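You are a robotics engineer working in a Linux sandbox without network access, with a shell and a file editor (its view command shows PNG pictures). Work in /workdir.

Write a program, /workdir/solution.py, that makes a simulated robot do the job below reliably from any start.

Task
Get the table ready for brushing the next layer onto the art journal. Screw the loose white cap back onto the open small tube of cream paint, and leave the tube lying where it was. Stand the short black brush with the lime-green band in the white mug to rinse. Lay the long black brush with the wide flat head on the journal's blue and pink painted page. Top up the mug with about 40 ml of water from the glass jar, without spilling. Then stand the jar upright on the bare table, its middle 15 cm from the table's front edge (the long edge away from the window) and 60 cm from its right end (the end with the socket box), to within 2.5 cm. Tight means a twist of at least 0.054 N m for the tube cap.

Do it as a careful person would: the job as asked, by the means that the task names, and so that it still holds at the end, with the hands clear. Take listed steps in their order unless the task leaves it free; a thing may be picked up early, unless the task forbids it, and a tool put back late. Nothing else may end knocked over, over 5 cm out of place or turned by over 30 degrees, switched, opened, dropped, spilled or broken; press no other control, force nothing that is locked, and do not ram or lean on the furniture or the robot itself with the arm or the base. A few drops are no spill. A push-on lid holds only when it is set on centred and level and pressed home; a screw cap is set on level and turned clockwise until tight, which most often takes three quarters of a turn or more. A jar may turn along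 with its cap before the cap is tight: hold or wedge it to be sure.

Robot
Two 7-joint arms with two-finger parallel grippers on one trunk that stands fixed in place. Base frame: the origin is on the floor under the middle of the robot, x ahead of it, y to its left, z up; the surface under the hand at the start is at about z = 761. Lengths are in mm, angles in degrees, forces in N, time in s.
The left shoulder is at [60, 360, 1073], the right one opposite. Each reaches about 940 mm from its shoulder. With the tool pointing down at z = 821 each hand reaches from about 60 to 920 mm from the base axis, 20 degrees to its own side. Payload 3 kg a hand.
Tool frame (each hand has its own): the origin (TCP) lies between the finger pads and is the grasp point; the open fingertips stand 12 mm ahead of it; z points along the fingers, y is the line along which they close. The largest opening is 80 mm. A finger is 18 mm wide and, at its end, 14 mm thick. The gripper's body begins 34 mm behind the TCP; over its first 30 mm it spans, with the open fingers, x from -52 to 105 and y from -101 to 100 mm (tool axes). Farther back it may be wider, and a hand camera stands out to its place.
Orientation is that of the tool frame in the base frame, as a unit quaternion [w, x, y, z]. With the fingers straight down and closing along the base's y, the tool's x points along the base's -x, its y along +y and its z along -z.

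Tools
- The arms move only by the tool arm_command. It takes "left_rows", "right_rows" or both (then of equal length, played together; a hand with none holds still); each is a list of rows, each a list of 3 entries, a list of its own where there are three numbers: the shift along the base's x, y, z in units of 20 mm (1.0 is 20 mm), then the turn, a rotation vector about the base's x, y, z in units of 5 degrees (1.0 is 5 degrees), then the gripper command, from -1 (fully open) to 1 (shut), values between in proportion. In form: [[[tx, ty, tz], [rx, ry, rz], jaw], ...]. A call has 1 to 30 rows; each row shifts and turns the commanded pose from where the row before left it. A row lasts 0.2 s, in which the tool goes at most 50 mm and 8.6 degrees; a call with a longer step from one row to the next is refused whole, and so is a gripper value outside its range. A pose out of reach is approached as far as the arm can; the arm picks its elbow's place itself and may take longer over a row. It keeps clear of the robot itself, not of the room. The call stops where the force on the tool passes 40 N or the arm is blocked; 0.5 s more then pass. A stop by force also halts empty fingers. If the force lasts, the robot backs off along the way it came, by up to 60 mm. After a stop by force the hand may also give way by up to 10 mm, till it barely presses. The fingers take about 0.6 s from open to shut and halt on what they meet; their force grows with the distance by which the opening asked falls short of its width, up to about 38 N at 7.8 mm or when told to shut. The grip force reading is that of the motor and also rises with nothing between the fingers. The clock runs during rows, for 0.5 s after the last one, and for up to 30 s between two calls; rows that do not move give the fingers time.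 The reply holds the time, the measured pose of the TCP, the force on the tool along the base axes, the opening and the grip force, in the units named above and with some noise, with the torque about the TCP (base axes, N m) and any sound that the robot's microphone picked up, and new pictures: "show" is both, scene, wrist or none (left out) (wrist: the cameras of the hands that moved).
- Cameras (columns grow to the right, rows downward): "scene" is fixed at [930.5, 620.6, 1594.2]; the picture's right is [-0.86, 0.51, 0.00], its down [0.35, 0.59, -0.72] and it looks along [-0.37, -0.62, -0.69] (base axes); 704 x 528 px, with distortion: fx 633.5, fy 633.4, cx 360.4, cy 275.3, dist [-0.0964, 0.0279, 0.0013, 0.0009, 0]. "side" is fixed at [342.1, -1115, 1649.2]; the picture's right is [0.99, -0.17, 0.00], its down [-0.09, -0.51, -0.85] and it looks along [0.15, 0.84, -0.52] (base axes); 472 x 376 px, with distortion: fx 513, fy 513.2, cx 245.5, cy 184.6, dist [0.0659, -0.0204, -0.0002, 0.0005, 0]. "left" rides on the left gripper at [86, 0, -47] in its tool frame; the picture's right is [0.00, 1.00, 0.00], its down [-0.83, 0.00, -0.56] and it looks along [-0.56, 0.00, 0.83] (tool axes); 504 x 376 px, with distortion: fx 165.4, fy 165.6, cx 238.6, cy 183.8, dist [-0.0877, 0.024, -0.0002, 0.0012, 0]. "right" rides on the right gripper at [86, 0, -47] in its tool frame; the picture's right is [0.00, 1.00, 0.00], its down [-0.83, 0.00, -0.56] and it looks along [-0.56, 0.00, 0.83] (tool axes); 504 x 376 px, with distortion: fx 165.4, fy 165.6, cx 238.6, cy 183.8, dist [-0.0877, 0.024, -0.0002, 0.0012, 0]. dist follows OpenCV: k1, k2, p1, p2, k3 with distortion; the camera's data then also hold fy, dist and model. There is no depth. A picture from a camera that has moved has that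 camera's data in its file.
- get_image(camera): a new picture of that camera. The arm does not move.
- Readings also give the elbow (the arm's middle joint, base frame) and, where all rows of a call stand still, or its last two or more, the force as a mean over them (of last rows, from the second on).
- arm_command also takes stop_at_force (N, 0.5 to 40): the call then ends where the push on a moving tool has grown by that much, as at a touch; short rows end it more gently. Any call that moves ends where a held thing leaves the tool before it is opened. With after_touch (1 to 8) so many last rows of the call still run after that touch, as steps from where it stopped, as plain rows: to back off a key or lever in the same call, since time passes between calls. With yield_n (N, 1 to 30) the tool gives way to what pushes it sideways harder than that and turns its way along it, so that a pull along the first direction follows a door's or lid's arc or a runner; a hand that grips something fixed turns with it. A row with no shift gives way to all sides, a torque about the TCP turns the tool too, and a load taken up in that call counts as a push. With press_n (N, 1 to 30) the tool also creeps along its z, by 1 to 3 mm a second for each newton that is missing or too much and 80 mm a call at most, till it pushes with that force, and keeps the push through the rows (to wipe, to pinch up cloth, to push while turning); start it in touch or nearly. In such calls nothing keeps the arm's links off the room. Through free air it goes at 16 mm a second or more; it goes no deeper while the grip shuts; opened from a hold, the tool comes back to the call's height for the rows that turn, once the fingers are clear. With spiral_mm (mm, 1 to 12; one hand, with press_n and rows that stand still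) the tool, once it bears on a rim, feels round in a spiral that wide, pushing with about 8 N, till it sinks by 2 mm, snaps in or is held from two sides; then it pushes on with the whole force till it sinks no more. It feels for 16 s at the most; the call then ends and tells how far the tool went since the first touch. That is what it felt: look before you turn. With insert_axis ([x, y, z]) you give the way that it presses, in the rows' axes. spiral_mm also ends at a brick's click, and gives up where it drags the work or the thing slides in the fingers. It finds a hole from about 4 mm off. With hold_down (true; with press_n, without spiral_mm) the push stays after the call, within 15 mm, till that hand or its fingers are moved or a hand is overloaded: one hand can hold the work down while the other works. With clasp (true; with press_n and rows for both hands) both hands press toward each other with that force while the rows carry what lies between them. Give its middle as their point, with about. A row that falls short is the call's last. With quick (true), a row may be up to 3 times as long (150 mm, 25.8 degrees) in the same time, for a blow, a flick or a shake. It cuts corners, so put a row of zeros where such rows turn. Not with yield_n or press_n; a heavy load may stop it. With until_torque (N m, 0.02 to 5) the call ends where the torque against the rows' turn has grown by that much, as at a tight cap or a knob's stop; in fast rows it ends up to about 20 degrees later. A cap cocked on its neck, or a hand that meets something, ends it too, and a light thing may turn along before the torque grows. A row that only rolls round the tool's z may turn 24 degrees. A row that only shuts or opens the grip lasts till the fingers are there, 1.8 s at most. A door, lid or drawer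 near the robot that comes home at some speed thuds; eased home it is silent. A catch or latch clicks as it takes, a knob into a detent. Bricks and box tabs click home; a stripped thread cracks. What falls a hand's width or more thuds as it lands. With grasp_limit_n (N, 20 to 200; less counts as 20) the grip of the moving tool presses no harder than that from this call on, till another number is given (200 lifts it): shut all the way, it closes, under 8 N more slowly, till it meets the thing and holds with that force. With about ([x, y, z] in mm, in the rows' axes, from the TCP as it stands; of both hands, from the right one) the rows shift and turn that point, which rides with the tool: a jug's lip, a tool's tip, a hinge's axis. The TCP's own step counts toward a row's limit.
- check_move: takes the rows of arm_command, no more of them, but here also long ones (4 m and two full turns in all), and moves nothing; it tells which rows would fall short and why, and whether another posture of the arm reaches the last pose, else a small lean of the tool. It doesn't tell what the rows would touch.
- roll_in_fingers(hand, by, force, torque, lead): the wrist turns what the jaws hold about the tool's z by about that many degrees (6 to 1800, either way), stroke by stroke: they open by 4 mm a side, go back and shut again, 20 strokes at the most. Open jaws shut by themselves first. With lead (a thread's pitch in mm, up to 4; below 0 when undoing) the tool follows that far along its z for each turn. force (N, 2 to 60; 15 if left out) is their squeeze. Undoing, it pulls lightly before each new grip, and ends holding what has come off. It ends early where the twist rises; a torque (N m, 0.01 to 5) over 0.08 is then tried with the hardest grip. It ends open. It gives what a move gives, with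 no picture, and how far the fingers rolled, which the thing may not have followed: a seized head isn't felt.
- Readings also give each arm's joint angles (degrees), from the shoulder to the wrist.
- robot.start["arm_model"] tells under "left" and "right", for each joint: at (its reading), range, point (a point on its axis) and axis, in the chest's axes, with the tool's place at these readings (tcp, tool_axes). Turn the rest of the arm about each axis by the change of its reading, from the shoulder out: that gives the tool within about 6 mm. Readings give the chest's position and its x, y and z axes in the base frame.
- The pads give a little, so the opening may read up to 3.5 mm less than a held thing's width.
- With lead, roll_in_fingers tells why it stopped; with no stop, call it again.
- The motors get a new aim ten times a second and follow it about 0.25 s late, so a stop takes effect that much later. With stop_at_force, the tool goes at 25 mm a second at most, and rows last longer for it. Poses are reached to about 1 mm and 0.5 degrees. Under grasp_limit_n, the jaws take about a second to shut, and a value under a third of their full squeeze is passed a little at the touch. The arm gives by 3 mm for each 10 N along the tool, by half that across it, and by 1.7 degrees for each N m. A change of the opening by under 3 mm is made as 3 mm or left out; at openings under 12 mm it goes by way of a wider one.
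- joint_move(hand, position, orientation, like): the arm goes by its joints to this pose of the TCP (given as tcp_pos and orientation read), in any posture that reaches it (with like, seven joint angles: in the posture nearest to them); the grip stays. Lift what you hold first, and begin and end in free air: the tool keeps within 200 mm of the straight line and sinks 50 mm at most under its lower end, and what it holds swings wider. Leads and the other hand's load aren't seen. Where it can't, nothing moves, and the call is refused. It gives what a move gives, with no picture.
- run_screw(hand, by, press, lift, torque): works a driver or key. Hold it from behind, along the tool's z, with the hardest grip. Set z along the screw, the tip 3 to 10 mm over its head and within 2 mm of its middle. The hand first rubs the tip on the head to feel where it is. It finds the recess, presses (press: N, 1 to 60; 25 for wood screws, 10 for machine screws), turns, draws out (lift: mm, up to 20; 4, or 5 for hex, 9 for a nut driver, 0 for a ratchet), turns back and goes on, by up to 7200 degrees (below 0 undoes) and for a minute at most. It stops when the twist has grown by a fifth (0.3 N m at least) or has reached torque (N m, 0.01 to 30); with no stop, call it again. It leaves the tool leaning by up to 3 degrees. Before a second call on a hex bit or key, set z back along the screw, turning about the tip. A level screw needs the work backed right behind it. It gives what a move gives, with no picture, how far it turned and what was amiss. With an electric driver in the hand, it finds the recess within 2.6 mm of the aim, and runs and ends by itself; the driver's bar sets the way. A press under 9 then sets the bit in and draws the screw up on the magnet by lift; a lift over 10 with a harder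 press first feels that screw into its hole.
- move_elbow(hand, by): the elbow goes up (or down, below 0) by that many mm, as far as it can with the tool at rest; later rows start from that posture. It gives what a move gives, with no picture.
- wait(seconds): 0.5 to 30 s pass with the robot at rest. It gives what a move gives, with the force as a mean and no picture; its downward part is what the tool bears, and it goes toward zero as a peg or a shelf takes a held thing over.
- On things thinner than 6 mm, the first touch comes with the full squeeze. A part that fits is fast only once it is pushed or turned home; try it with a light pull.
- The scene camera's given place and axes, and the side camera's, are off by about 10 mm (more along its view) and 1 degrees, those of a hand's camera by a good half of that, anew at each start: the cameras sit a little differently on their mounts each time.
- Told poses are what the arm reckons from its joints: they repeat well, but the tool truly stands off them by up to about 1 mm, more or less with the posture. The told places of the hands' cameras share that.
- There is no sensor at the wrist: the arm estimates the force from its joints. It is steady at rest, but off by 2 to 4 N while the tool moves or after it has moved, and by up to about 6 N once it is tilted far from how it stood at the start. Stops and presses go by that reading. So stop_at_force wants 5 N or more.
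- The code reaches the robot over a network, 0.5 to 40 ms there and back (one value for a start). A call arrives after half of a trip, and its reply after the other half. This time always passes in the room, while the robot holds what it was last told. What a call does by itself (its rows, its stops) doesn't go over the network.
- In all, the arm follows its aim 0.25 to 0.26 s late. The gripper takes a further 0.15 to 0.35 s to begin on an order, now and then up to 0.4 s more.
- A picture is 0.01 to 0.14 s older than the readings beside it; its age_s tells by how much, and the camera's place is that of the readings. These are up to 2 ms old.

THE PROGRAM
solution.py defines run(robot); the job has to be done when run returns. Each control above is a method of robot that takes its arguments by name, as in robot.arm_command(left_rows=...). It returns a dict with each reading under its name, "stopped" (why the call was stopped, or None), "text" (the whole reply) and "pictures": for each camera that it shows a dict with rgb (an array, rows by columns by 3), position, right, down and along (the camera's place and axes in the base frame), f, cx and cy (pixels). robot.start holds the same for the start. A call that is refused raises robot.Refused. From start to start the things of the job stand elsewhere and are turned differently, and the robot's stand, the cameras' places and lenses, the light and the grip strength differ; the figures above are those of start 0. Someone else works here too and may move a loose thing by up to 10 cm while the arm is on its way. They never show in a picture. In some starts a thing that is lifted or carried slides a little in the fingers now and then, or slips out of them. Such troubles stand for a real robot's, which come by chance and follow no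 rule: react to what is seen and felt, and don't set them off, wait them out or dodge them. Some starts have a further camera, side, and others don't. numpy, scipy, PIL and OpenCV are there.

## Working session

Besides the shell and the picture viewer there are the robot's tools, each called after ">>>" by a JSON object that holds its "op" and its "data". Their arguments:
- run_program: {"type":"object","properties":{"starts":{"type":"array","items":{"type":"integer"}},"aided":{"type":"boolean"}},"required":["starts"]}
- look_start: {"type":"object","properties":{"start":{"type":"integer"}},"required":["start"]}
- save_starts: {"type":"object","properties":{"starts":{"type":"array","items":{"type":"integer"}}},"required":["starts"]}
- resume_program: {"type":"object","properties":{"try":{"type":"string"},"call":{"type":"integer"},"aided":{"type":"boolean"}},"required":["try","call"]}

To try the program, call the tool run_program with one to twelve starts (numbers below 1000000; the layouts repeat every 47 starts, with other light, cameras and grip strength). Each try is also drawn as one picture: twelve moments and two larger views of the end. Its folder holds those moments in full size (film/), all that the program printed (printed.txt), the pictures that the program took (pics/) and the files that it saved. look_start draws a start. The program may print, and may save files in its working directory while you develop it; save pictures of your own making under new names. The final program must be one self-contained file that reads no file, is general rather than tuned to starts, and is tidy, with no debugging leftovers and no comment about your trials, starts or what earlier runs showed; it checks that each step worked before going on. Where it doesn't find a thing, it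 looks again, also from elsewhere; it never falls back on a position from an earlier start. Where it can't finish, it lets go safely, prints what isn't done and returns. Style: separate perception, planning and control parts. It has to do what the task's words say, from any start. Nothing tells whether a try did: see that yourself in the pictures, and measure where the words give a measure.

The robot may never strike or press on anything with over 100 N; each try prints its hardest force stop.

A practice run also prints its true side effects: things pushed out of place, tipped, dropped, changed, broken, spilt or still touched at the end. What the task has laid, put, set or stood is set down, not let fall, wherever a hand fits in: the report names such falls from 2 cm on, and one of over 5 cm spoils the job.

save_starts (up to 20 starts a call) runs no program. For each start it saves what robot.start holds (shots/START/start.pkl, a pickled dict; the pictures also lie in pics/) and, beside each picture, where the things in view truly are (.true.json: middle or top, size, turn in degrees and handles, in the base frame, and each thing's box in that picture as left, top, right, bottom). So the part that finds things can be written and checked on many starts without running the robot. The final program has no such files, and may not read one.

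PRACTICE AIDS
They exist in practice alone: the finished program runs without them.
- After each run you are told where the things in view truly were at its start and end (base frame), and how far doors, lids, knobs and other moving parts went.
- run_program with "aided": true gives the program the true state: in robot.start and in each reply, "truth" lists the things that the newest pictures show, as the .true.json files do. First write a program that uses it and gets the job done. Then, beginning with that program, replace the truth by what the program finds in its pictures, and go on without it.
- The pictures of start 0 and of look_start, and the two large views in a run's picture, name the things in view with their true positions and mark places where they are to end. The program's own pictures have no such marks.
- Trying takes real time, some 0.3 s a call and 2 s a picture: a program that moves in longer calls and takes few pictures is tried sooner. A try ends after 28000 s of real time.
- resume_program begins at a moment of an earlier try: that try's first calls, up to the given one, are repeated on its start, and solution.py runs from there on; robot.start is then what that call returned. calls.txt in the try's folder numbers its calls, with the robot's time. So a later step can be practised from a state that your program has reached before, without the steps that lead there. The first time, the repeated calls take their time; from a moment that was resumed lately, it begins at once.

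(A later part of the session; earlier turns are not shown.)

>>> {"op": "run_program", "data": {"starts": [110,103,104,105,106,107,108,109,111,112,113,114], "aided": true}}

```text
start 110: the program ran to its end; ended at 824 s after 445 calls; force stops 0; side effects: none; picture: runs/040_start110/film.png
truly, at the start (base frame, mm): small cream paint tube middle [430.0, 280.0, 772.0], turned -90.0 degrees; lime-banded brush middle [929.0, 259.0, 766.0], turned -98.0 degrees; rinsing mug middle [833.0, 105.0, 810.0], turned -100.0 degrees; wide flat brush middle [710.0, -212.0, 766.0], turned -161.0 degrees; art journal middle [667.0, 222.0, 766.0], turned -89.0 degrees; water jar middle [888.0, -105.0, 825.0], turned -134.0 degrees; table front top [345.0, 200.0, 760.0], turned -90.0 degrees; wide flat brush bristles middle [601.0, -248.0, 765.0], turned to 0.1 degrees (shut -45.0, open 45.0); heat tool switch middle [736.0, -271.0, 816.0], slid to 0.0 (shut 0.0, open 12.0); cream paint dab middle [589.0, 38.0, 765.0], slid to -0.0 (shut 0.0, open 1.0); peach paint dab middle [615.0, 32.0, 765.0], slid to -0.0 (shut 0.0, open 1.0); pink paint dab middle [636.0, 29.0, 765.0], slid to -0.0 (shut 0.0, open 1.0); pink grid ruler middle [524.0, 329.0, 762.0], turned -91.0 degrees; heat tool middle [742.0, -271.0, 786.0], turned 2.0 degrees; red paint dab middle [663.0, 29.0, 765.0], slid to -0.0 (shut 0.0, open 1.0); tube cap middle [400.0, 140.0, 769.0], turned -90.0 degrees
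truly, at the end (base frame, mm): small cream paint tube middle [427.0, 278.0, 772.0], turned -91.0 degrees; lime-banded brush middle [835.0, 119.0, 843.0], turned -149.0 degrees; rinsing mug middle [833.0, 105.0, 810.0], turned -100.0 degrees; wide flat brush middle [675.0, 225.0, 777.0], turned -152.0 degrees; art journal middle [667.0, 222.0, 766.0], turned -89.0 degrees; water jar middle [372.0, -49.0, 824.0], turned -161.0 degrees; table front top [345.0, 200.0, 760.0], turned -90.0 degrees; ribbon offcut middle [574.0, 471.0, 762.0], its own corners [[555.0, 488.0, 762.0], [579.0, 449.0, 762.0], [591.0, 455.0, 762.0], [568.0, 493.0, 762.0]], 100% lying open; pink grid ruler middle [525.0, 329.0, 762.0], turned -91.0 degrees; tube cap middle [494.0, 277.0, 781.0], turned 72.0 degrees
truly, parts that move: wide flat brush bristles turns from -45 (shut) to 45 (open) degrees: 0.1 at the start, -1 to 0.1 on the way, 0.1 at the end; heat tool switch slides from 0 (shut) to 12 (open) mm: 0 at the start, 0 to 0 on the way, 0 at the end; cream paint dab slides from 0 (shut) to 1 (open) mm: -0 at the start, -0 to -0 on the way, -0 at the end; peach paint dab slides from 0 (shut) to 1 (open) mm: -0 at the start, -0 to -0 on the way, -0 at the end; pink paint dab slides from 0 (shut) to 1 (open) mm: -0 at the start, -0 to -0 on the way, -0 at the end; red paint dab slides from 0 (shut) to 1 (open) mm: -0 at the start, -0 to -0 on the way, -0 at the end; clip lever turns from -31 (shut) to 30 (open) degrees: -1.5 at the start, -31 to -1.5 on the way, -31 at the end; painted page turns from 0 (shut) to 180 (open) degrees: -0 at the start, -0 to -0 on the way, -0 at the end
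  STOP 76 arm_command stopped in row 7 (left hand): the held thing left the tool; the commanded pose is now the measured one
trouble: the tube slipped out of the fingers
  STOP 176 roll_in_fingers the twist at the wrist rose to the torque asked for
  MOVED lime-banded brush [928.0, 259.0, 766.0] -95.0 -> [856.0, 268.0, 766.0] -93.0 call 204 hands [12. 32. 10.] [-578. -789.  345.]
  dbg follow relocate short brush moved Spot(x=854.2400899011861, y=259.967618123944, yaw=-92.22459702080295)
  STOP 228 arm_command stopped in row 5 (left hand): the held thing left the tool; the commanded pose is now the measured one
trouble: the short brush slipped out of the fingers
  dbg owed 40.0 195.1
  dbg owed -7.5 147.6
all done
cpu 109

start 103: the program ran to its end; ended at 521 s after 288 calls; force stops 0; side effects: none; picture: runs/040_start103/film.png
truly, at the start (base frame, mm): small cream paint tube middle [480.0, 130.0, 772.0], turned -90.0 degrees; lime-banded brush middle [706.0, -260.0, 766.0], turned 23.0 degrees; rinsing mug middle [883.0, -45.0, 810.0], turned -100.0 degrees; wide flat brush middle [647.0, -191.0, 767.0], turned 0.0 degrees; art journal middle [717.0, 72.0, 766.0], turned -89.0 degrees; water jar middle [940.0, -167.0, 825.0], turned 153.0 degrees; table front top [395.0, 50.0, 760.0], turned -90.0 degrees; heat tool switch middle [786.0, -421.0, 816.0], slid to 0.0 (shut 0.0, open 12.0); heat tool middle [792.0, -421.0, 786.0], turned 2.0 degrees; pink grid ruler middle [574.0, 179.0, 762.0], turned -91.0 degrees; wide flat brush bristles middle [762.0, -192.0, 766.0], turned to 0.1 degrees (shut -45.0, open 45.0); lime-banded brush bristles middle [786.0, -226.0, 765.0], turned to 0.1 degrees (shut -45.0, open 45.0); cream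 paint dab middle [639.0, -112.0, 765.0], slid to -0.0 (shut 0.0, open 1.0); peach paint dab middle [665.0, -118.0, 765.0], slid to -0.0 (shut 0.0, open 1.0); pink paint dab middle [686.0, -121.0, 765.0], slid to -0.0 (shut 0.0, open 1.0); red paint dab middle [713.0, -121.0, 765.0], slid to -0.0 (shut 0.0, open 1.0)
truly, at the end (base frame, mm): small cream paint tube middle [480.0, 128.0, 772.0], turned -90.0 degrees; lime-banded brush middle [867.0, -20.0, 843.0], turned -91.0 degrees; rinsing mug middle [883.0, -45.0, 810.0], turned -100.0 degrees; wide flat brush middle [727.0, 75.0, 777.0], turned -152.0 degrees; art journal middle [718.0, 71.0, 766.0], turned -89.0 degrees; water jar middle [420.0, -196.0, 824.0], turned -134.0 degrees; table front top [395.0, 50.0, 760.0], turned -90.0 degrees; white canvas board middle [612.0, 580.0, 761.0], turned -87.0 degrees
truly, parts that move: heat tool switch slides from 0 (shut) to 12 (open) mm: 0 at the start, 0 to 0 on the way, 0 at the end; wide flat brush bristles turns from -45 (shut) to 45 (open) degrees: 0.1 at the start, -0.8 to 0.1 on the way, 0.1 at the end; lime-banded brush bristles turns from -45 (shut) to 45 (open) degrees: 0.1 at the start, -0.5 to 0.1 on the way, -0.4 at the end; cream paint dab slides from 0 (shut) to 1 (open) mm: -0 at the start, -0 to -0 on the way, -0 at the end; peach paint dab slides from 0 (shut) to 1 (open) mm: -0 at the start, -0 to -0 on the way, -0 at the end; pink paint dab slides from 0 (shut) to 1 (open) mm: -0 at the start, -0 to -0 on the way, -0 at the end; red paint dab slides from 0 (shut) to 1 (open) mm: -0 at the start, -0 to -0 on the way, -0 at the end; clip lever turns from -31 (shut) to 30 (open) degrees: -1.5 at the start, -31 to -1.2 on the way, -31 at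 the end
  STOP 92 roll_in_fingers the twist at the wrist rose to the torque asked for
  MOVED lime-banded brush [706.0, -260.0, 766.0] 23.0 -> [634.0, -268.0, 766.0] 17.0 call 115 hands [-356.  790.  345.] [-55. -24. 138.]
  MOVED lime-banded brush [634.0, -268.0, 766.0] 17.0 -> [615.0, -270.0, 766.0] 16.0 call 116 hands [-284.  798.  345.] [ 17. -15.  48.]
  dbg follow relocate short brush moved Spot(x=619.9691013742516, y=-268.32720097629505, yaw=15.986166480741181)
  dbg owed 40.0 213.8
  dbg owed 2.7 176.5
all done
cpu 54

start 104: the program ran to its end; ended at 646 s after 371 calls; force stops 0; side effects: none; picture: runs/040_start104/film.png
truly, at the start (base frame, mm): small cream paint tube middle [480.0, 130.0, 772.0], turned -90.0 degrees; lime-banded brush middle [688.0, -21.0, 766.0], turned 1.0 degrees; rinsing mug middle [883.0, -45.0, 810.0], turned -100.0 degrees; wide flat brush middle [776.0, -218.0, 767.0], turned -170.0 degrees; art journal middle [717.0, 72.0, 766.0], turned -89.0 degrees; water jar middle [952.0, -262.0, 825.0], turned 91.0 degrees; table front top [395.0, 50.0, 760.0], turned -90.0 degrees; clip lever middle [720.0, 151.0, 777.0], turned to -1.5 degrees (shut -31.0, open 30.0); bulldog clip middle [719.0, 160.0, 769.0], turned -89.0 degrees; large pink paint tube middle [732.0, 237.0, 774.0], turned -82.0 degrees; painted page middle [717.0, 73.0, 771.0], turned to -0.0 degrees (shut 0.0, open 180.0); pink grid ruler middle [574.0, 179.0, 762.0], turned -91.0 degrees; tube cap middle [793.0, 208.0, 779.0], turned 100.0 degrees; large peach paint tube middle [736.0, 290.0, 774.0], turned -90.0 degrees; nozzle cap middle [824.0, 251.0, 783.0], turned -82.0 degrees; ribbon offcut middle [623.0, 321.0, 762.0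], its own corners [[605.0, 338.0, 762.0], [628.0, 300.0, 762.0], [641.0, 305.0, 762.0], [618.0, 343.0, 762.0]], 100% lying open
truly, at the end (base frame, mm): small cream paint tube middle [479.0, 126.0, 772.0], turned -91.0 degrees; lime-banded brush middle [867.0, -20.0, 843.0], turned -91.0 degrees; rinsing mug middle [883.0, -45.0, 810.0], turned -100.0 degrees; wide flat brush middle [709.0, 72.0, 777.0], turned 28.0 degrees; art journal middle [715.0, 74.0, 766.0], turned -89.0 degrees; water jar middle [421.0, -195.0, 824.0], turned -171.0 degrees; table front top [395.0, 50.0, 760.0], turned -90.0 degrees; white canvas board middle [612.0, 580.0, 761.0], turned -87.0 degrees
truly, parts that move: clip lever turns from -31 (shut) to 30 (open) degrees: -1.5 at the start, -31 to -1.2 on the way, -31 at the end; painted page turns from 0 (shut) to 180 (open) degrees: -0 at the start, -0 to -0 on the way, -0 at the end; cream paint dab slides from 0 (shut) to 1 (open) mm: -0 at the start, -0 to -0 on the way, -0 at the end; lime-banded brush bristles turns from -45 (shut) to 45 (open) degrees: 0.1 at the start, -0.4 to 0.1 on the way, -0.4 at the end; wide flat brush bristles turns from -45 (shut) to 45 (open) degrees: 0.1 at the start, -1.5 to 0.1 on the way, 0.1 at the end; peach paint dab slides from 0 (shut) to 1 (open) mm: -0 at the start, -0 to -0 on the way, -0 at the end; pink paint dab slides from 0 (shut) to 1 (open) mm: -0 at the start, -0 to -0 on the way, -0 at the end; red paint dab slides from 0 (shut) to 1 (open) mm: -0 at the start, -0 to -0 on the way, -0 at the end
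  STOP 92 roll_in_fingers the twist at the wrist rose to the torque asked for
  dbg follow relocate mug lost Spot(x=865.5999999999999, y=-41.3, yaw=-12.0)
  dbg owed 40.0 198.5
  STOP 232 arm_command stopped in row 9 (right hand): the held thing left the tool; the commanded pose is now the measured one
trouble: the jar slid in the fingers
trouble: the jar had to be stood down on the way
  dbg owed 41.7 200.2
  dbg owed -2.4 156.1
all done
cpu 70

start 105: the program ran to its end; ended at 637 s after 358 calls; force stops 0; side effects: none; picture: runs/040_start105/film.png
truly, at the start (base frame, mm): small cream paint tube middle [430.0, 80.0, 772.0], turned -90.0 degrees; lime-banded brush middle [866.0, -156.0, 766.0], turned -175.0 degrees; rinsing mug middle [915.0, -24.0, 810.0], turned -179.0 degrees; wide flat brush middle [624.0, -295.0, 767.0], turned 23.0 degrees; art journal middle [667.0, 22.0, 766.0], turned -89.0 degrees; water jar middle [818.0, -267.0, 825.0], turned 16.0 degrees; table front top [345.0, 0.0, 760.0], turned -90.0 degrees; clip lever middle [670.0, 101.0, 777.0], turned to -1.5 degrees (shut -31.0, open 30.0); large pink paint tube middle [682.0, 187.0, 774.0], turned -82.0 degrees; tube cap middle [743.0, 158.0, 779.0], turned 100.0 degrees; peach paint dab middle [615.0, -168.0, 765.0], slid to -0.0 (shut 0.0, open 1.0); cream paint dab middle [589.0, -162.0, 765.0], slid to -0.0 (shut 0.0, open 1.0); nozzle cap middle [774.0, 201.0, 783.0], turned -82.0 degrees; pink paint dab middle [636.0, -171.0, 765.0], slid to -0.0 (shut 0.0, open 1.0); large peach paint tube middle [686.0, 240.0, 774.0], turned -90.0 degrees; bulldog clip middle [669.0, 110.0, 769.0], turned -89.0 degrees
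truly, at the end (base frame, mm): small cream paint tube middle [430.0, 77.0, 772.0], turned -90.0 degrees; lime-banded brush middle [925.0, 17.0, 848.0], turned -120.0 degrees; rinsing mug middle [915.0, -24.0, 810.0], turned -179.0 degrees; wide flat brush middle [657.0, 18.0, 777.0], turned 29.0 degrees; art journal middle [667.0, 23.0, 766.0], turned -89.0 degrees; water jar middle [373.0, -247.0, 824.0], turned -47.0 degrees; table front top [345.0, 0.0, 760.0], turned -90.0 degrees; white canvas board middle [562.0, 530.0, 761.0], turned -87.0 degrees; large white paint tube middle [578.0, 666.0, 773.0], turned -91.0 degrees
truly, parts that move: clip lever turns from -31 (shut) to 30 (open) degrees: -1.5 at the start, -31 to -1.2 on the way, -1.5 at the end; peach paint dab slides from 0 (shut) to 1 (open) mm: -0 at the start, -0 to -0 on the way, -0 at the end; cream paint dab slides from 0 (shut) to 1 (open) mm: -0 at the start, -0 to -0 on the way, -0 at the end; pink paint dab slides from 0 (shut) to 1 (open) mm: -0 at the start, -0 to -0 on the way, -0 at the end; painted page turns from 0 (shut) to 180 (open) degrees: -0 at the start, -0 to -0 on the way, -0 at the end; wooden bristle brush bristles turns from -45 (shut) to 45 (open) degrees: 0 at the start, 0 to 0 on the way, 0 at the end; red paint dab slides from 0 (shut) to 1 (open) mm: -0 at the start, -0 to -0 on the way, -0 at the end; wide flat brush bristles turns from -45 (shut) to 45 (open) degrees: 0.1 at the start, -0.4 to 0.1 on the way, 0.1 at the end
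  STOP 92 roll_in_fingers the twist at the wrist rose to the torque asked for
trouble: joint_move was refused: it found no way there; nothing moved
trouble: joint_move was refused: it found no way there; nothing moved
  dbg owed 40.0 191.8
  dbg owed -5.8 145.9
all done
cpu 74

start 106: the program ran to its end; ended at 508 s after 277 calls; force stops 0; side effects: none; picture: runs/040_start106/film.png
truly, at the start (base frame, mm): small cream paint tube middle [430.0, 80.0, 772.0], turned -90.0 degrees; lime-banded brush middle [638.0, -71.0, 766.0], turned 1.0 degrees; rinsing mug middle [930.0, -87.0, 810.0], turned -10.0 degrees; wide flat brush middle [623.0, -254.0, 767.0], turned 18.0 degrees; art journal middle [667.0, 22.0, 766.0], turned -89.0 degrees; water jar middle [831.0, -275.0, 825.0], turned 115.0 degrees; table front top [345.0, 0.0, 760.0], turned -90.0 degrees; heat tool switch middle [736.0, -471.0, 816.0], slid to 0.0 (shut 0.0, open 12.0); pink grid ruler middle [524.0, 129.0, 762.0], turned -91.0 degrees; cream paint dab middle [589.0, -162.0, 765.0], slid to -0.0 (shut 0.0, open 1.0); peach paint dab middle [615.0, -168.0, 765.0], slid to -0.0 (shut 0.0, open 1.0); ribbon offcut middle [573.0, 271.0, 762.0], its own corners [[555.0, 288.0, 762.0], [578.0, 249.0, 762.0], [591.0, 255.0, 762.0], [568.0, 293.0, 762.0]], 100% lying open; pink paint dab middle [636.0, -171.0, 765.0], slid to -0.0 (shut 0.0, open 1.0); clip lever middle [670.0, 101.0, 777.0], turned to -1.5 degrees (shut -31.0, open 30.0); large pink paint tube middle [682.0, 187.0, 774.0], turned -82.0 degrees; red paint dab middle [663.0, -171.0, 765.0], slid to -0.0 (shut 0.0, open 1.0)
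truly, at the end (base frame, mm): small cream paint tube middle [428.0, 78.0, 772.0], turned -91.0 degrees; lime-banded brush middle [928.0, -82.0, 843.0], turned -93.0 degrees; rinsing mug middle [930.0, -87.0, 810.0], turned -10.0 degrees; wide flat brush middle [657.0, 21.0, 777.0], turned 24.0 degrees; art journal middle [667.0, 21.0, 766.0], turned -89.0 degrees; water jar middle [370.0, -245.0, 824.0], turned -151.0 degrees; table front top [345.0, 0.0, 760.0], turned -90.0 degrees; white canvas board middle [562.0, 530.0, 761.0], turned -87.0 degrees; large white paint tube middle [578.0, 666.0, 773.0], turned -91.0 degrees
truly, parts that move: heat tool switch slides from 0 (shut) to 12 (open) mm: 0 at the start, 0 to 0 on the way, 0 at the end; cream paint dab slides from 0 (shut) to 1 (open) mm: -0 at the start, -0 to -0 on the way, -0 at the end; peach paint dab slides from 0 (shut) to 1 (open) mm: -0 at the start, -0 to -0 on the way, -0 at the end; pink paint dab slides from 0 (shut) to 1 (open) mm: -0 at the start, -0 to -0 on the way, -0 at the end; clip lever turns from -31 (shut) to 30 (open) degrees: -1.5 at the start, -31 to -1.5 on the way, -31 at the end; red paint dab slides from 0 (shut) to 1 (open) mm: -0 at the start, -0 to -0 on the way, -0 at the end; painted page turns from 0 (shut) to 180 (open) degrees: -0 at the start, -0 to -0 on the way, -0 at the end; wooden bristle brush bristles turns from -45 (shut) to 45 (open) degrees: 0 at the start, 0 to 0 on the way, 0 at the end
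  STOP 92 roll_in_fingers the twist at the wrist rose to the torque asked for
  dbg follow relocate mug lost Spot(x=925.7, y=-105.2, yaw=78.0)
  dbg owed 40.0 237.6
  dbg owed 1.0 198.5
all done
cpu 59

start 107: the program ran to its end; ended at 801 s after 431 calls; force stops 0; side effects: none; picture: runs/040_start107/film.png
truly, at the start (base frame, mm): small cream paint tube middle [480.0, 180.0, 772.0], turned -90.0 degrees; lime-banded brush middle [688.0, 29.0, 766.0], turned 1.0 degrees; rinsing mug middle [869.0, -47.0, 810.0], turned 155.0 degrees; wide flat brush middle [647.0, -141.0, 767.0], turned 0.0 degrees; art journal middle [717.0, 122.0, 766.0], turned -89.0 degrees; water jar middle [884.0, -241.0, 825.0], turned 115.0 degrees; table front top [395.0, 100.0, 760.0], turned -90.0 degrees; pink grid ruler middle [574.0, 229.0, 762.0], turned -91.0 degrees; ribbon offcut middle [623.0, 371.0, 762.0], its own corners [[605.0, 388.0, 762.0], [629.0, 349.0, 762.0], [641.0, 354.0, 762.0], [618.0, 393.0, 762.0]], 100% lying open; clip lever middle [720.0, 201.0, 777.0], turned to -1.5 degrees (shut -31.0, open 30.0); bulldog clip middle [719.0, 210.0, 769.0], turned -89.0 degrees; cream paint dab middle [639.0, -62.0, 765.0], slid to -0.0 (shut 0.0, open 1.0); large pink paint tube middle [732.0, 287.0, 774.0], turned -82.0 degrees; tube cap middle [450.0, 40.0, 769.0], turned -90.0 degrees; peach paint dab middle [665.0, -68.0, 765.0], slid to -0.0 (shut 0.0, open 1.0); pink paint dab middle [686.0, -71.0, 765.0], slid to -0.0 (shut 0.0, open 1.0)
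truly, at the end (base frame, mm): small cream paint tube middle [481.0, 179.0, 772.0], turned -91.0 degrees; lime-banded brush middle [891.0, -11.0, 848.0], turned -119.0 degrees; rinsing mug middle [869.0, -47.0, 810.0], turned 155.0 degrees; wide flat brush middle [730.0, 119.0, 777.0], turned -157.0 degrees; art journal middle [717.0, 121.0, 766.0], turned -89.0 degrees; water jar middle [422.0, -146.0, 824.0], turned 82.0 degrees; table front top [395.0, 100.0, 760.0], turned -90.0 degrees; white canvas board middle [612.0, 630.0, 761.0], turned -87.0 degrees
truly, parts that move: clip lever turns from -31 (shut) to 30 (open) degrees: -1.5 at the start, -31 to -1.2 on the way, -1.5 at the end; cream paint dab slides from 0 (shut) to 1 (open) mm: -0 at the start, -0 to -0 on the way, -0 at the end; peach paint dab slides from 0 (shut) to 1 (open) mm: -0 at the start, -0 to -0 on the way, -0 at the end; pink paint dab slides from 0 (shut) to 1 (open) mm: -0 at the start, -0 to -0 on the way, -0 at the end; painted page turns from 0 (shut) to 180 (open) degrees: -0 at the start, -0 to -0 on the way, -0 at the end; lime-banded brush bristles turns from -45 (shut) to 45 (open) degrees: 0.1 at the start, -11.6 to 0.1 on the way, -0.1 at the end; red paint dab slides from 0 (shut) to 1 (open) mm: -0 at the start, -0 to -0 on the way, -0 at the end; wide flat brush bristles turns from -45 (shut) to 45 (open) degrees: 0.1 at the start, -1 to 0.1 on the way, 0.1 at the end
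  STOP 61 arm_command stopped in row 12 (right hand): the held thing left the tool; the commanded pose is now the measured one
trouble: the cap slipped out of the fingers
  STOP 142 arm_command stopped in row 3 (right hand): the held thing left the tool; the commanded pose is now the measured one
trouble: the cap slipped out of the fingers
  STOP 246 roll_in_fingers the twist at the wrist rose to the torque asked for
  dbg owed 40.0 244.4
  dbg owed -4.1 200.2
all done
cpu 107

start 108: the program ran to its end; ended at 604 s after 332 calls; force stops 0; side effects: none; picture: runs/040_start108/film.png
truly, at the start (base frame, mm): small cream paint tube middle [430.0, 180.0, 772.0], turned -90.0 degrees; lime-banded brush middle [638.0, 29.0, 766.0], turned 1.0 degrees; rinsing mug middle [877.0, 26.0, 810.0], turned 163.0 degrees; wide flat brush middle [645.0, -196.0, 767.0], turned 10.0 degrees; art journal middle [667.0, 122.0, 766.0], turned -89.0 degrees; water jar middle [854.0, -111.0, 825.0], turned -113.0 degrees; table front top [345.0, 100.0, 760.0], turned -90.0 degrees; pink grid ruler middle [524.0, 229.0, 762.0], turned -91.0 degrees; clip lever middle [670.0, 201.0, 777.0], turned to -1.5 degrees (shut -31.0, open 30.0)
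truly, at the end (base frame, mm): small cream paint tube middle [431.0, 179.0, 772.0], turned -90.0 degrees; lime-banded brush middle [894.0, 62.0, 843.0], turned -122.0 degrees; rinsing mug middle [877.0, 26.0, 810.0], turned 163.0 degrees; wide flat brush middle [658.0, 122.0, 777.0], turned 27.0 degrees; art journal middle [667.0, 122.0, 766.0], turned -89.0 degrees; water jar middle [373.0, -147.0, 824.0], turned -148.0 degrees; table front top [345.0, 100.0, 760.0], turned -90.0 degrees; white canvas board middle [562.0, 630.0, 761.0], turned -87.0 degrees; ribbon offcut middle [573.0, 371.0, 762.0], its own corners [[555.0, 388.0, 762.0], [579.0, 349.0, 762.0], [591.0, 355.0, 762.0], [568.0, 393.0, 762.0]], 100% lying open
truly, parts that move: clip lever turns from -31 (shut) to 30 (open) degrees: -1.5 at the start, -31 to -1.2 on the way, -31 at the end; painted page turns from 0 (shut) to 180 (open) degrees: -0 at the start, -0 to -0 on the way, -0 at the end; cream paint dab slides from 0 (shut) to 1 (open) mm: -0 at the start, -0 to -0 on the way, -0 at the end; lime-banded brush bristles turns from -45 (shut) to 45 (open) degrees: 0.1 at the start, -0.4 to 0.1 on the way, -0.4 at the end; peach paint dab slides from 0 (shut) to 1 (open) mm: -0 at the start, -0 to -0 on the way, -0 at the end; pink paint dab slides from 0 (shut) to 1 (open) mm: -0 at the start, -0 to -0 on the way, -0 at the end; red paint dab slides from 0 (shut) to 1 (open) mm: -0 at the start, -0 to -0 on the way, -0 at the end; heat tool switch slides from 0 (shut) to 12 (open) mm: 0 at the start, 0 to 0 on the way, 0 at the end
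  STOP 92 roll_in_fingers the twist at the wrist rose to the torque asked for
  dbg follow relocate mug lost Spot(x=880.8, y=43.099999999999994, yaw=-105.0)
  MOVED lime-banded brush [638.0, 29.0, 766.0] 1.0 -> [687.0, 13.0, 766.0] 6.0 call 114 hands [-60.  -9. 138.] [-288. -559.  345.]
  dbg follow relocate short brush lost Spot(x=644.4710154260474, y=29.30040433425573, yaw=1.2319665922964722)
trouble: the short brush is no longer where it was
  dbg owed 40.0 227.4
  dbg owed -2.4 185.0
all done
cpu 86

start 109: the program ran to its end; ended at 514 s after 279 calls; force stops 0; side effects: none; picture: runs/040_start109/film.png
truly, at the start (base frame, mm): small cream paint tube middle [430.0, 180.0, 772.0], turned -90.0 degrees; lime-banded brush middle [638.0, 29.0, 766.0], turned 1.0 degrees; rinsing mug middle [833.0, 5.0, 810.0], turned -100.0 degrees; wide flat brush middle [674.0, -224.0, 767.0], turned 171.0 degrees; art journal middle [667.0, 122.0, 766.0], turned -89.0 degrees; water jar middle [935.0, -212.0, 825.0], turned -135.0 degrees; table front top [345.0, 100.0, 760.0], turned -90.0 degrees; wide flat brush bristles middle [561.0, -206.0, 766.0], turned to 0.1 degrees (shut -45.0, open 45.0); cream paint dab middle [589.0, -62.0, 765.0], slid to -0.0 (shut 0.0, open 1.0); peach paint dab middle [615.0, -68.0, 765.0], slid to -0.0 (shut 0.0, open 1.0); pink paint dab middle [636.0, -71.0, 765.0], slid to -0.0 (shut 0.0, open 1.0); clip lever middle [670.0, 201.0, 777.0], turned to -1.5 degrees (shut -31.0, open 30.0); red paint dab middle [663.0, -71.0, 765.0], slid to -0.0 (shut 0.0, open 1.0); bulldog clip middle [669.0, 210.0, 769.0], turned -89.0 degrees; paint palette middle [659.0, -56.0, 762.0], turned -92.0 degrees; large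 pink paint tube middle [682.0, 287.0, 774.0], turned -82.0 degrees
truly, at the end (base frame, mm): small cream paint tube middle [429.0, 179.0, 772.0], turned -90.0 degrees; lime-banded brush middle [835.0, 18.0, 843.0], turned -154.0 degrees; rinsing mug middle [833.0, 5.0, 810.0], turned -100.0 degrees; wide flat brush middle [678.0, 128.0, 777.0], turned -152.0 degrees; art journal middle [667.0, 122.0, 766.0], turned -89.0 degrees; water jar middle [373.0, -146.0, 824.0], turned -170.0 degrees; table front top [345.0, 100.0, 760.0], turned -90.0 degrees; white canvas board middle [562.0, 630.0, 761.0], turned -87.0 degrees; ribbon offcut middle [573.0, 371.0, 762.0], its own corners [[555.0, 388.0, 762.0], [579.0, 349.0, 762.0], [591.0, 355.0, 762.0], [568.0, 393.0, 762.0]], 100% lying open
truly, parts that move: wide flat brush bristles turns from -45 (shut) to 45 (open) degrees: 0.1 at the start, -1.1 to 0.1 on the way, 0.1 at the end; cream paint dab slides from 0 (shut) to 1 (open) mm: -0 at the start, -0 to -0 on the way, -0 at the end; peach paint dab slides from 0 (shut) to 1 (open) mm: -0 at the start, -0 to -0 on the way, -0 at the end; pink paint dab slides from 0 (shut) to 1 (open) mm: -0 at the start, -0 to -0 on the way, -0 at the end; clip lever turns from -31 (shut) to 30 (open) degrees: -1.5 at the start, -31 to -1.4 on the way, -31 at the end; red paint dab slides from 0 (shut) to 1 (open) mm: -0 at the start, -0 to -0 on the way, -0 at the end; painted page turns from 0 (shut) to 180 (open) degrees: -0 at the start, -0 to -0 on the way, -0 at the end; lime-banded brush bristles turns from -45 (shut) to 45 (open) degrees: 0.1 at the start, -0.4 to 0.1 on the way, -0.4 at the end
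  STOP 92 roll_in_fingers the twist at the wrist rose to the torque asked for
  dbg owed 40.0 215.5
  dbg owed -0.7 174.8
all done
cpu 63

start 111: the program ran to its end; ended at 490 s after 277 calls; force stops 0; side effects: none; picture: runs/040_start111/film.png
truly, at the start (base frame, mm): small cream paint tube middle [430.0, 130.0, 772.0], turned -90.0 degrees; lime-banded brush middle [573.0, -274.0, 766.0], turned 29.0 degrees; rinsing mug middle [833.0, -45.0, 810.0], turned -100.0 degrees; wide flat brush middle [858.0, -233.0, 767.0], turned 179.0 degrees; art journal middle [667.0, 72.0, 766.0], turned -89.0 degrees; water jar middle [865.0, -161.0, 825.0], turned 1.0 degrees; table front top [345.0, 50.0, 760.0], turned -90.0 degrees; pink grid ruler middle [524.0, 179.0, 762.0], turned -91.0 degrees; ribbon offcut middle [573.0, 321.0, 762.0], its own corners [[555.0, 338.0, 762.0], [579.0, 299.0, 762.0], [591.0, 305.0, 762.0], [568.0, 343.0, 762.0]], 100% lying open; clip lever middle [670.0, 151.0, 777.0], turned to -1.5 degrees (shut -31.0, open 30.0); heat tool switch middle [736.0, -421.0, 816.0], slid to 0.0 (shut 0.0, open 12.0); bulldog clip middle [669.0, 160.0, 769.0], turned -89.0 degrees; large pink paint tube middle [682.0, 237.0, 774.0], turned -82.0 degrees; large peach paint tube middle [686.0, 290.0, 774.0], turned -90.0 degrees; painted page middle [667.0, 72.0, 771.0], turned to -0.0 degrees (shut 0.0, open 180.0); lime-banded brush bristles middle [649.0, -232.0, 765.0], turned to 0.1 degrees (shut -45.0, open 45.0)
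truly, at the end (base frame, mm): small cream paint tube middle [430.0, 129.0, 772.0], turned -90.0 degrees; lime-banded brush middle [816.0, -20.0, 843.0], turned -91.0 degrees; rinsing mug middle [833.0, -45.0, 810.0], turned -100.0 degrees; wide flat brush middle [671.0, 77.0, 777.0], turned -150.0 degrees; art journal middle [667.0, 72.0, 766.0], turned -89.0 degrees; water jar middle [369.0, -196.0, 824.0], turned 87.0 degrees; table front top [345.0, 50.0, 760.0], turned -90.0 degrees; white canvas board middle [562.0, 580.0, 761.0], turned -87.0 degrees
truly, parts that move: clip lever turns from -31 (shut) to 30 (open) degrees: -1.5 at the start, -31 to -1.5 on the way, -31 at the end; heat tool switch slides from 0 (shut) to 12 (open) mm: 0 at the start, 0 to 0 on the way, 0 at the end; painted page turns from 0 (shut) to 180 (open) degrees: -0 at the start, -0 to -0 on the way, -0 at the end; lime-banded brush bristles turns from -45 (shut) to 45 (open) degrees: 0.1 at the start, -0.5 to 0.1 on the way, -0.4 at the end; cream paint dab slides from 0 (shut) to 1 (open) mm: -0 at the start, -0 to -0 on the way, -0 at the end; peach paint dab slides from 0 (shut) to 1 (open) mm: -0 at the start, -0 to -0 on the way, -0 at the end; pink paint dab slides from 0 (shut) to 1 (open) mm: -0 at the start, -0 to -0 on the way, -0 at the end; red paint dab slides from 0 (shut) to 1 (open) mm: -0 at the start, -0 to -0 on the way, -0 at the end
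  dbg follow relocate mug lost Spot(x=815.7, y=-41.2, yaw=-12.0)
  STOP 92 roll_in_fingers the twist at the wrist rose to the torque asked for
  MOVED lime-banded brush [815.0, -19.0, 855.0] -91.0 -> [816.0, -20.0, 843.0] -91.0 call 136 hands [-465.  549.  256.] [ 1. 24. 51.]
  dbg follow relocate mug lost Spot(x=816.0, y=-40.0, yaw=-12.0)
  dbg owed 40.0 203.6
  dbg owed -2.4 161.2
all done
cpu 47

start 112: the program ran to its end; ended at 502 s after 278 calls; force stops 0; side effects: none; picture: runs/040_start112/film.png
truly, at the start (base frame, mm): small cream paint tube middle [480.0, 80.0, 772.0], turned -90.0 degrees; lime-banded brush middle [662.0, -235.0, 766.0], turned -10.0 degrees; rinsing mug middle [883.0, -95.0, 810.0], turned -100.0 degrees; wide flat brush middle [876.0, -301.0, 767.0], turned -170.0 degrees; art journal middle [717.0, 22.0, 766.0], turned -89.0 degrees; water jar middle [867.0, -190.0, 825.0], turned -112.0 degrees; table front top [395.0, 0.0, 760.0], turned -90.0 degrees; heat tool switch middle [786.0, -471.0, 816.0], slid to 0.0 (shut 0.0, open 12.0); clip lever middle [720.0, 101.0, 777.0], turned to -1.5 degrees (shut -31.0, open 30.0); large pink paint tube middle [732.0, 187.0, 774.0], turned -82.0 degrees; large peach paint tube middle [736.0, 240.0, 774.0], turned -90.0 degrees; bulldog clip middle [719.0, 110.0, 769.0], turned -89.0 degrees; pink grid ruler middle [574.0, 129.0, 762.0], turned -91.0 degrees; ribbon offcut middle [623.0, 271.0, 762.0], its own corners [[605.0, 288.0, 762.0], [628.0, 249.0, 762.0], [641.0, 254.0, 762.0], [618.0, 293.0, 762.0]], 100% lying open; tube cap middle [793.0, 158.0, 779.0], turned 100.0 degrees; wide flat brush bristles middle [763.0, -322.0, 766.0], turned to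 0.1 degrees (shut -45.0, open 45.0)
truly, at the end (base frame, mm): small cream paint tube middle [480.0, 78.0, 772.0], turned -90.0 degrees; lime-banded brush middle [868.0, -70.0, 843.0], turned -91.0 degrees; rinsing mug middle [883.0, -95.0, 810.0], turned -100.0 degrees; wide flat brush middle [729.0, 19.0, 777.0], turned -158.0 degrees; art journal middle [717.0, 22.0, 766.0], turned -89.0 degrees; water jar middle [421.0, -246.0, 824.0], turned -39.0 degrees; table front top [395.0, 0.0, 760.0], turned -90.0 degrees; white canvas board middle [612.0, 530.0, 761.0], turned -87.0 degrees
truly, parts that move: heat tool switch slides from 0 (shut) to 12 (open) mm: 0 at the start, 0 to 0 on the way, 0 at the end; clip lever turns from -31 (shut) to 30 (open) degrees: -1.5 at the start, -31 to -1.5 on the way, -31 at the end; wide flat brush bristles turns from -45 (shut) to 45 (open) degrees: 0.1 at the start, -0.8 to 0.1 on the way, 0.1 at the end; painted page turns from 0 (shut) to 180 (open) degrees: -0 at the start, -0 to -0 on the way, -0 at the end; cream paint dab slides from 0 (shut) to 1 (open) mm: -0 at the start, -0 to -0 on the way, -0 at the end; peach paint dab slides from 0 (shut) to 1 (open) mm: -0 at the start, -0 to -0 on the way, -0 at the end; pink paint dab slides from 0 (shut) to 1 (open) mm: -0 at the start, -0 to -0 on the way, -0 at the end; red paint dab slides from 0 (shut) to 1 (open) mm: -0 at the start, -0 to -0 on the way, -0 at the end
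  STOP 92 roll_in_fingers the twist at the wrist rose to the torque asked for
  dbg owed 40.0 237.6
  dbg owed -10.9 186.7
all done
cpu 48

start 113: the program ran to its end; ended at 518 s after 277 calls; force stops 0; side effects: none; picture: runs/040_start113/film.png
truly, at the start (base frame, mm): small cream paint tube middle [430.0, 180.0, 772.0], turned -90.0 degrees; lime-banded brush middle [774.0, -193.0, 766.0], turned 108.0 degrees; rinsing mug middle [843.0, 35.0, 810.0], turned 0.0 degrees; wide flat brush middle [560.0, -164.0, 767.0], turned 22.0 degrees; art journal middle [667.0, 122.0, 766.0], turned -89.0 degrees; water jar middle [918.0, -114.0, 825.0], turned -7.0 degrees; table front top [345.0, 100.0, 760.0], turned -90.0 degrees; heat tool switch middle [736.0, -371.0, 816.0], slid to 0.0 (shut 0.0, open 12.0); large pink paint tube middle [682.0, 287.0, 774.0], turned -82.0 degrees; large peach paint tube middle [686.0, 340.0, 774.0], turned -90.0 degrees; clip lever middle [670.0, 201.0, 777.0], turned to -1.5 degrees (shut -31.0, open 30.0); wide flat brush bristles middle [667.0, -121.0, 766.0], turned to 0.1 degrees (shut -45.0, open 45.0); tube cap middle [743.0, 258.0, 779.0], turned 100.0 degrees; nozzle cap middle [774.0, 301.0, 783.0], turned -82.0 degrees; bulldog clip middle [669.0, 210.0, 769.0], turned -89.0 degrees; cream paint dab middle [589.0, -62.0, 765.0], slid to -0.0 (shut 0.0, open 1.0)
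truly, at the end (base frame, mm): small cream paint tube middle [430.0, 179.0, 772.0], turned -90.0 degrees; lime-banded brush middle [835.0, 38.0, 844.0], turned -61.0 degrees; rinsing mug middle [843.0, 35.0, 810.0], turned 0.0 degrees; wide flat brush middle [675.0, 125.0, 777.0], turned -153.0 degrees; art journal middle [667.0, 122.0, 766.0], turned -89.0 degrees; water jar middle [369.0, -147.0, 824.0], turned 77.0 degrees; table front top [345.0, 100.0, 760.0], turned -90.0 degrees; white canvas board middle [562.0, 630.0, 761.0], turned -87.0 degrees; ribbon offcut middle [573.0, 371.0, 762.0], its own corners [[555.0, 388.0, 762.0], [578.0, 350.0, 762.0], [591.0, 355.0, 762.0], [568.0, 393.0, 762.0]], 100% lying open
truly, parts that move: heat tool switch slides from 0 (shut) to 12 (open) mm: 0 at the start, 0 to 0 on the way, 0 at the end; clip lever turns from -31 (shut) to 30 (open) degrees: -1.5 at the start, -31 to -1.5 on the way, -31 at the end; wide flat brush bristles turns from -45 (shut) to 45 (open) degrees: 0.1 at the start, -1.2 to 0.1 on the way, 0.1 at the end; cream paint dab slides from 0 (shut) to 1 (open) mm: -0 at the start, -0 to -0 on the way, -0 at the end; painted page turns from 0 (shut) to 180 (open) degrees: -0 at the start, -0 to -0 on the way, -0 at the end; peach paint dab slides from 0 (shut) to 1 (open) mm: -0 at the start, -0 to -0 on the way, -0 at the end; pink paint dab slides from 0 (shut) to 1 (open) mm: -0 at the start, -0 to -0 on the way, -0 at the end; red paint dab slides from 0 (shut) to 1 (open) mm: -0 at the start, -0 to -0 on the way, -0 at the end
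  STOP 92 roll_in_fingers the twist at the wrist rose to the torque asked for
  dbg owed 40.0 220.6
  dbg owed -2.4 178.2
all done
cpu 52

start 114: the program ran to its end; ended at 562 s after 305 calls; force stops 0; side effects: none; picture: runs/040_start114/film.png
truly, at the start (base frame, mm): small cream paint tube middle [430.0, 180.0, 772.0], turned -90.0 degrees; lime-banded brush middle [823.0, -186.0, 766.0], turned 168.0 degrees; rinsing mug middle [914.0, 40.0, 810.0], turned 93.0 degrees; wide flat brush middle [632.0, -200.0, 767.0], turned -53.0 degrees; art journal middle [667.0, 122.0, 766.0], turned -89.0 degrees; water jar middle [817.0, -90.0, 825.0], turned -112.0 degrees; table front top [345.0, 100.0, 760.0], turned -90.0 degrees; ribbon offcut middle [573.0, 371.0, 762.0], its own corners [[555.0, 388.0, 762.0], [578.0, 350.0, 762.0], [591.0, 355.0, 762.0], [568.0, 393.0, 762.0]], 100% lying open; large pink paint tube middle [682.0, 287.0, 774.0], turned -82.0 degrees; large peach paint tube middle [686.0, 340.0, 774.0], turned -90.0 degrees; pink grid ruler middle [524.0, 229.0, 762.0], turned -91.0 degrees; clip lever middle [670.0, 201.0, 777.0], turned to -1.5 degrees (shut -31.0, open 30.0); cream paint dab middle [589.0, -62.0, 765.0], slid to -0.0 (shut 0.0, open 1.0); peach paint dab middle [615.0, -68.0, 765.0], slid to -0.0 (shut 0.0, open 1.0); bulldog clip middle [669.0, 210.0, 769.0], turned -89.0 degrees; pink paint dab middle [636.0, -71.0, 765.0], slid to -0.0 (shut 0.0, open 1.0)
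truly, at the end (base frame, mm): small cream paint tube middle [430.0, 178.0, 772.0], turned -90.0 degrees; lime-banded brush middle [942.0, 65.0, 848.0], turned -119.0 degrees; rinsing mug middle [914.0, 40.0, 810.0], turned 93.0 degrees; wide flat brush middle [657.0, 118.0, 777.0], turned 28.0 degrees; art journal middle [667.0, 122.0, 766.0], turned -89.0 degrees; water jar middle [373.0, -148.0, 824.0], turned -131.0 degrees; table front top [345.0, 100.0, 760.0], turned -90.0 degrees; white canvas board middle [562.0, 630.0, 761.0], turned -87.0 degrees; ribbon offcut middle [573.0, 371.0, 762.0], its own corners [[555.0, 388.0, 762.0], [578.0, 350.0, 762.0], [591.0, 355.0, 762.0], [568.0, 393.0, 762.0]], 100% lying open
truly, parts that move: clip lever turns from -31 (shut) to 30 (open) degrees: -1.5 at the start, -31 to -1.5 on the way, -31 at the end; cream paint dab slides from 0 (shut) to 1 (open) mm: -0 at the start, -0 to -0 on the way, -0 at the end; peach paint dab slides from 0 (shut) to 1 (open) mm: -0 at the start, -0 to -0 on the way, -0 at the end; pink paint dab slides from 0 (shut) to 1 (open) mm: -0 at the start, -0 to -0 on the way, -0 at the end; painted page turns from 0 (shut) to 180 (open) degrees: -0 at the start, -0 to -0 on the way, -0 at the end; red paint dab slides from 0 (shut) to 1 (open) mm: -0 at the start, -0 to -0 on the way, -0 at the end; wide flat brush bristles turns from -45 (shut) to 45 (open) degrees: 0.1 at the start, -0.8 to 0.1 on the way, 0.1 at the end; lime-banded brush bristles turns from -45 (shut) to 45 (open) degrees: 0.1 at the start, 0 to 0.1 on the way, 0.1 at the end
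  dbg follow relocate mug lost Spot(x=931.5999999999999, y=40.7, yaw=-177.0)
  STOP 92 roll_in_fingers the twist at the wrist rose to the torque asked for
  dbg follow relocate mug lost Spot(x=931.5999999999999, y=40.7, yaw=-177.0)
  MOVED lime-banded brush [937.0, 52.0, 857.0] -123.0 -> [942.0, 65.0, 848.0] -119.0 call 165 hands [ 2. 20. 56.] [-587. -582.  254.]
  dbg owed 40.0 244.4
  dbg owed -2.4 201.9
all done
cpu 62
```

```bash
cd /workdir; ls; ls runs | tail -20; cat build.sh; wc -l src/*; cat runs/040_start105/printed.txt | head -30
```

```text
__pycache__
build.sh
dev
pics
runs
shots
solution.py
src
start0
tmp
039_start124
039_start157
039_start171
039_start95
039_start96
039_start97
039_start98
039_start99
040_start103
040_start104
040_start105
040_start106
040_start107
040_start108
040_start109
040_start110
040_start111
040_start112
040_start113
040_start114
#!/bin/bash
cd /workdir
PARTS="src/p1_geometry.py src/p2a.py src/p2b.py src/p2c.py src/p2d.py src/p3_planning.py src/p4_control.py"
case $1 in
 dev) cat $PARTS dev/hooks.py $2 > solution.py;;
 final) cat $PARTS > solution.py;;
esac
python -m py_compile solution.py && wc -l solution.py
   189 src/p1_geometry.py
   159 src/p2a.py
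   264 src/p2b.py
    96 src/p2c.py
   155 src/p2d.py
   778 src/p3_planning.py
   616 src/p4_control.py
  2257 total
  STOP 92 roll_in_fingers the twist at the wrist rose to the torque asked for
trouble: joint_move was refused: it found no way there; nothing moved
trouble: joint_move was refused: it found no way there; nothing moved
  dbg owed 40.0 191.8
  dbg owed -5.8 145.9
all done
cpu 74
```

```bash
cd /workdir; grep -n -i -B8 -A12 "refused" runs/040_start105/dbg.txt | cut -c1-220 | head -120
```

```text
19-90   dbg set_cap_on_neck feel right 7.3
20-92   STOP 92 roll_in_fingers the twist at the wrist rose to the torque asked for
21-92   dbg screw_on call 452.0
22-100   dbg put_tube_home feel left 2.7
23-111   dbg relocate best_fit jar [ 818.4 -268.3    0. ] 0.46
24-117   dbg fetch_brush brush_grip short brush [ 90.   -12.     0.     4.55  20.  ] [-0.  0. -0.]
25-119   dbg reach_beside_brush feel right 3.4
26-120   dbg fetch_brush shut right 6.6 29.1
27:127 trouble: joint_move was refused: it found no way there; nothing moved
28:130 trouble: joint_move was refused: it found no way there; nothing moved
29-135   dbg lay_brush feel right -0.0
30-185   dbg take_in best_fit page [667.5  21.3   1.5] 0.61
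31-185   dbg take_in best_fit mug [914.4  -6.6 -87. ] 0.7
32-185   dbg take_in best_fit jar [ 818.9 -267.6    0. ] 0.52
33-185   dbg take_in best_fit tube [4.286e+02 7.600e+01 1.000e-01] 0.82
34-185   dbg take_in best_fit long brush [ 631.1 -292.4   22.9] 0.71
35-185   dbg take_in best_fit short brush [ 4.120e+02 -2.495e+02 -1.000e-01] 0.74
36-197   dbg fetch_brush brush_grip short brush [152.  22. 180.   0.   0.] [0. 0. 0.]
37-199   dbg reach_beside_brush feel left 2.2
38-200   dbg fetch_brush shut left 4.8 20.7
39-215   dbg stand_short_brush feel left 0.2
40-228   dbg relocate best_fit jar [ 819.2 -268.     0. ] 0.46
```

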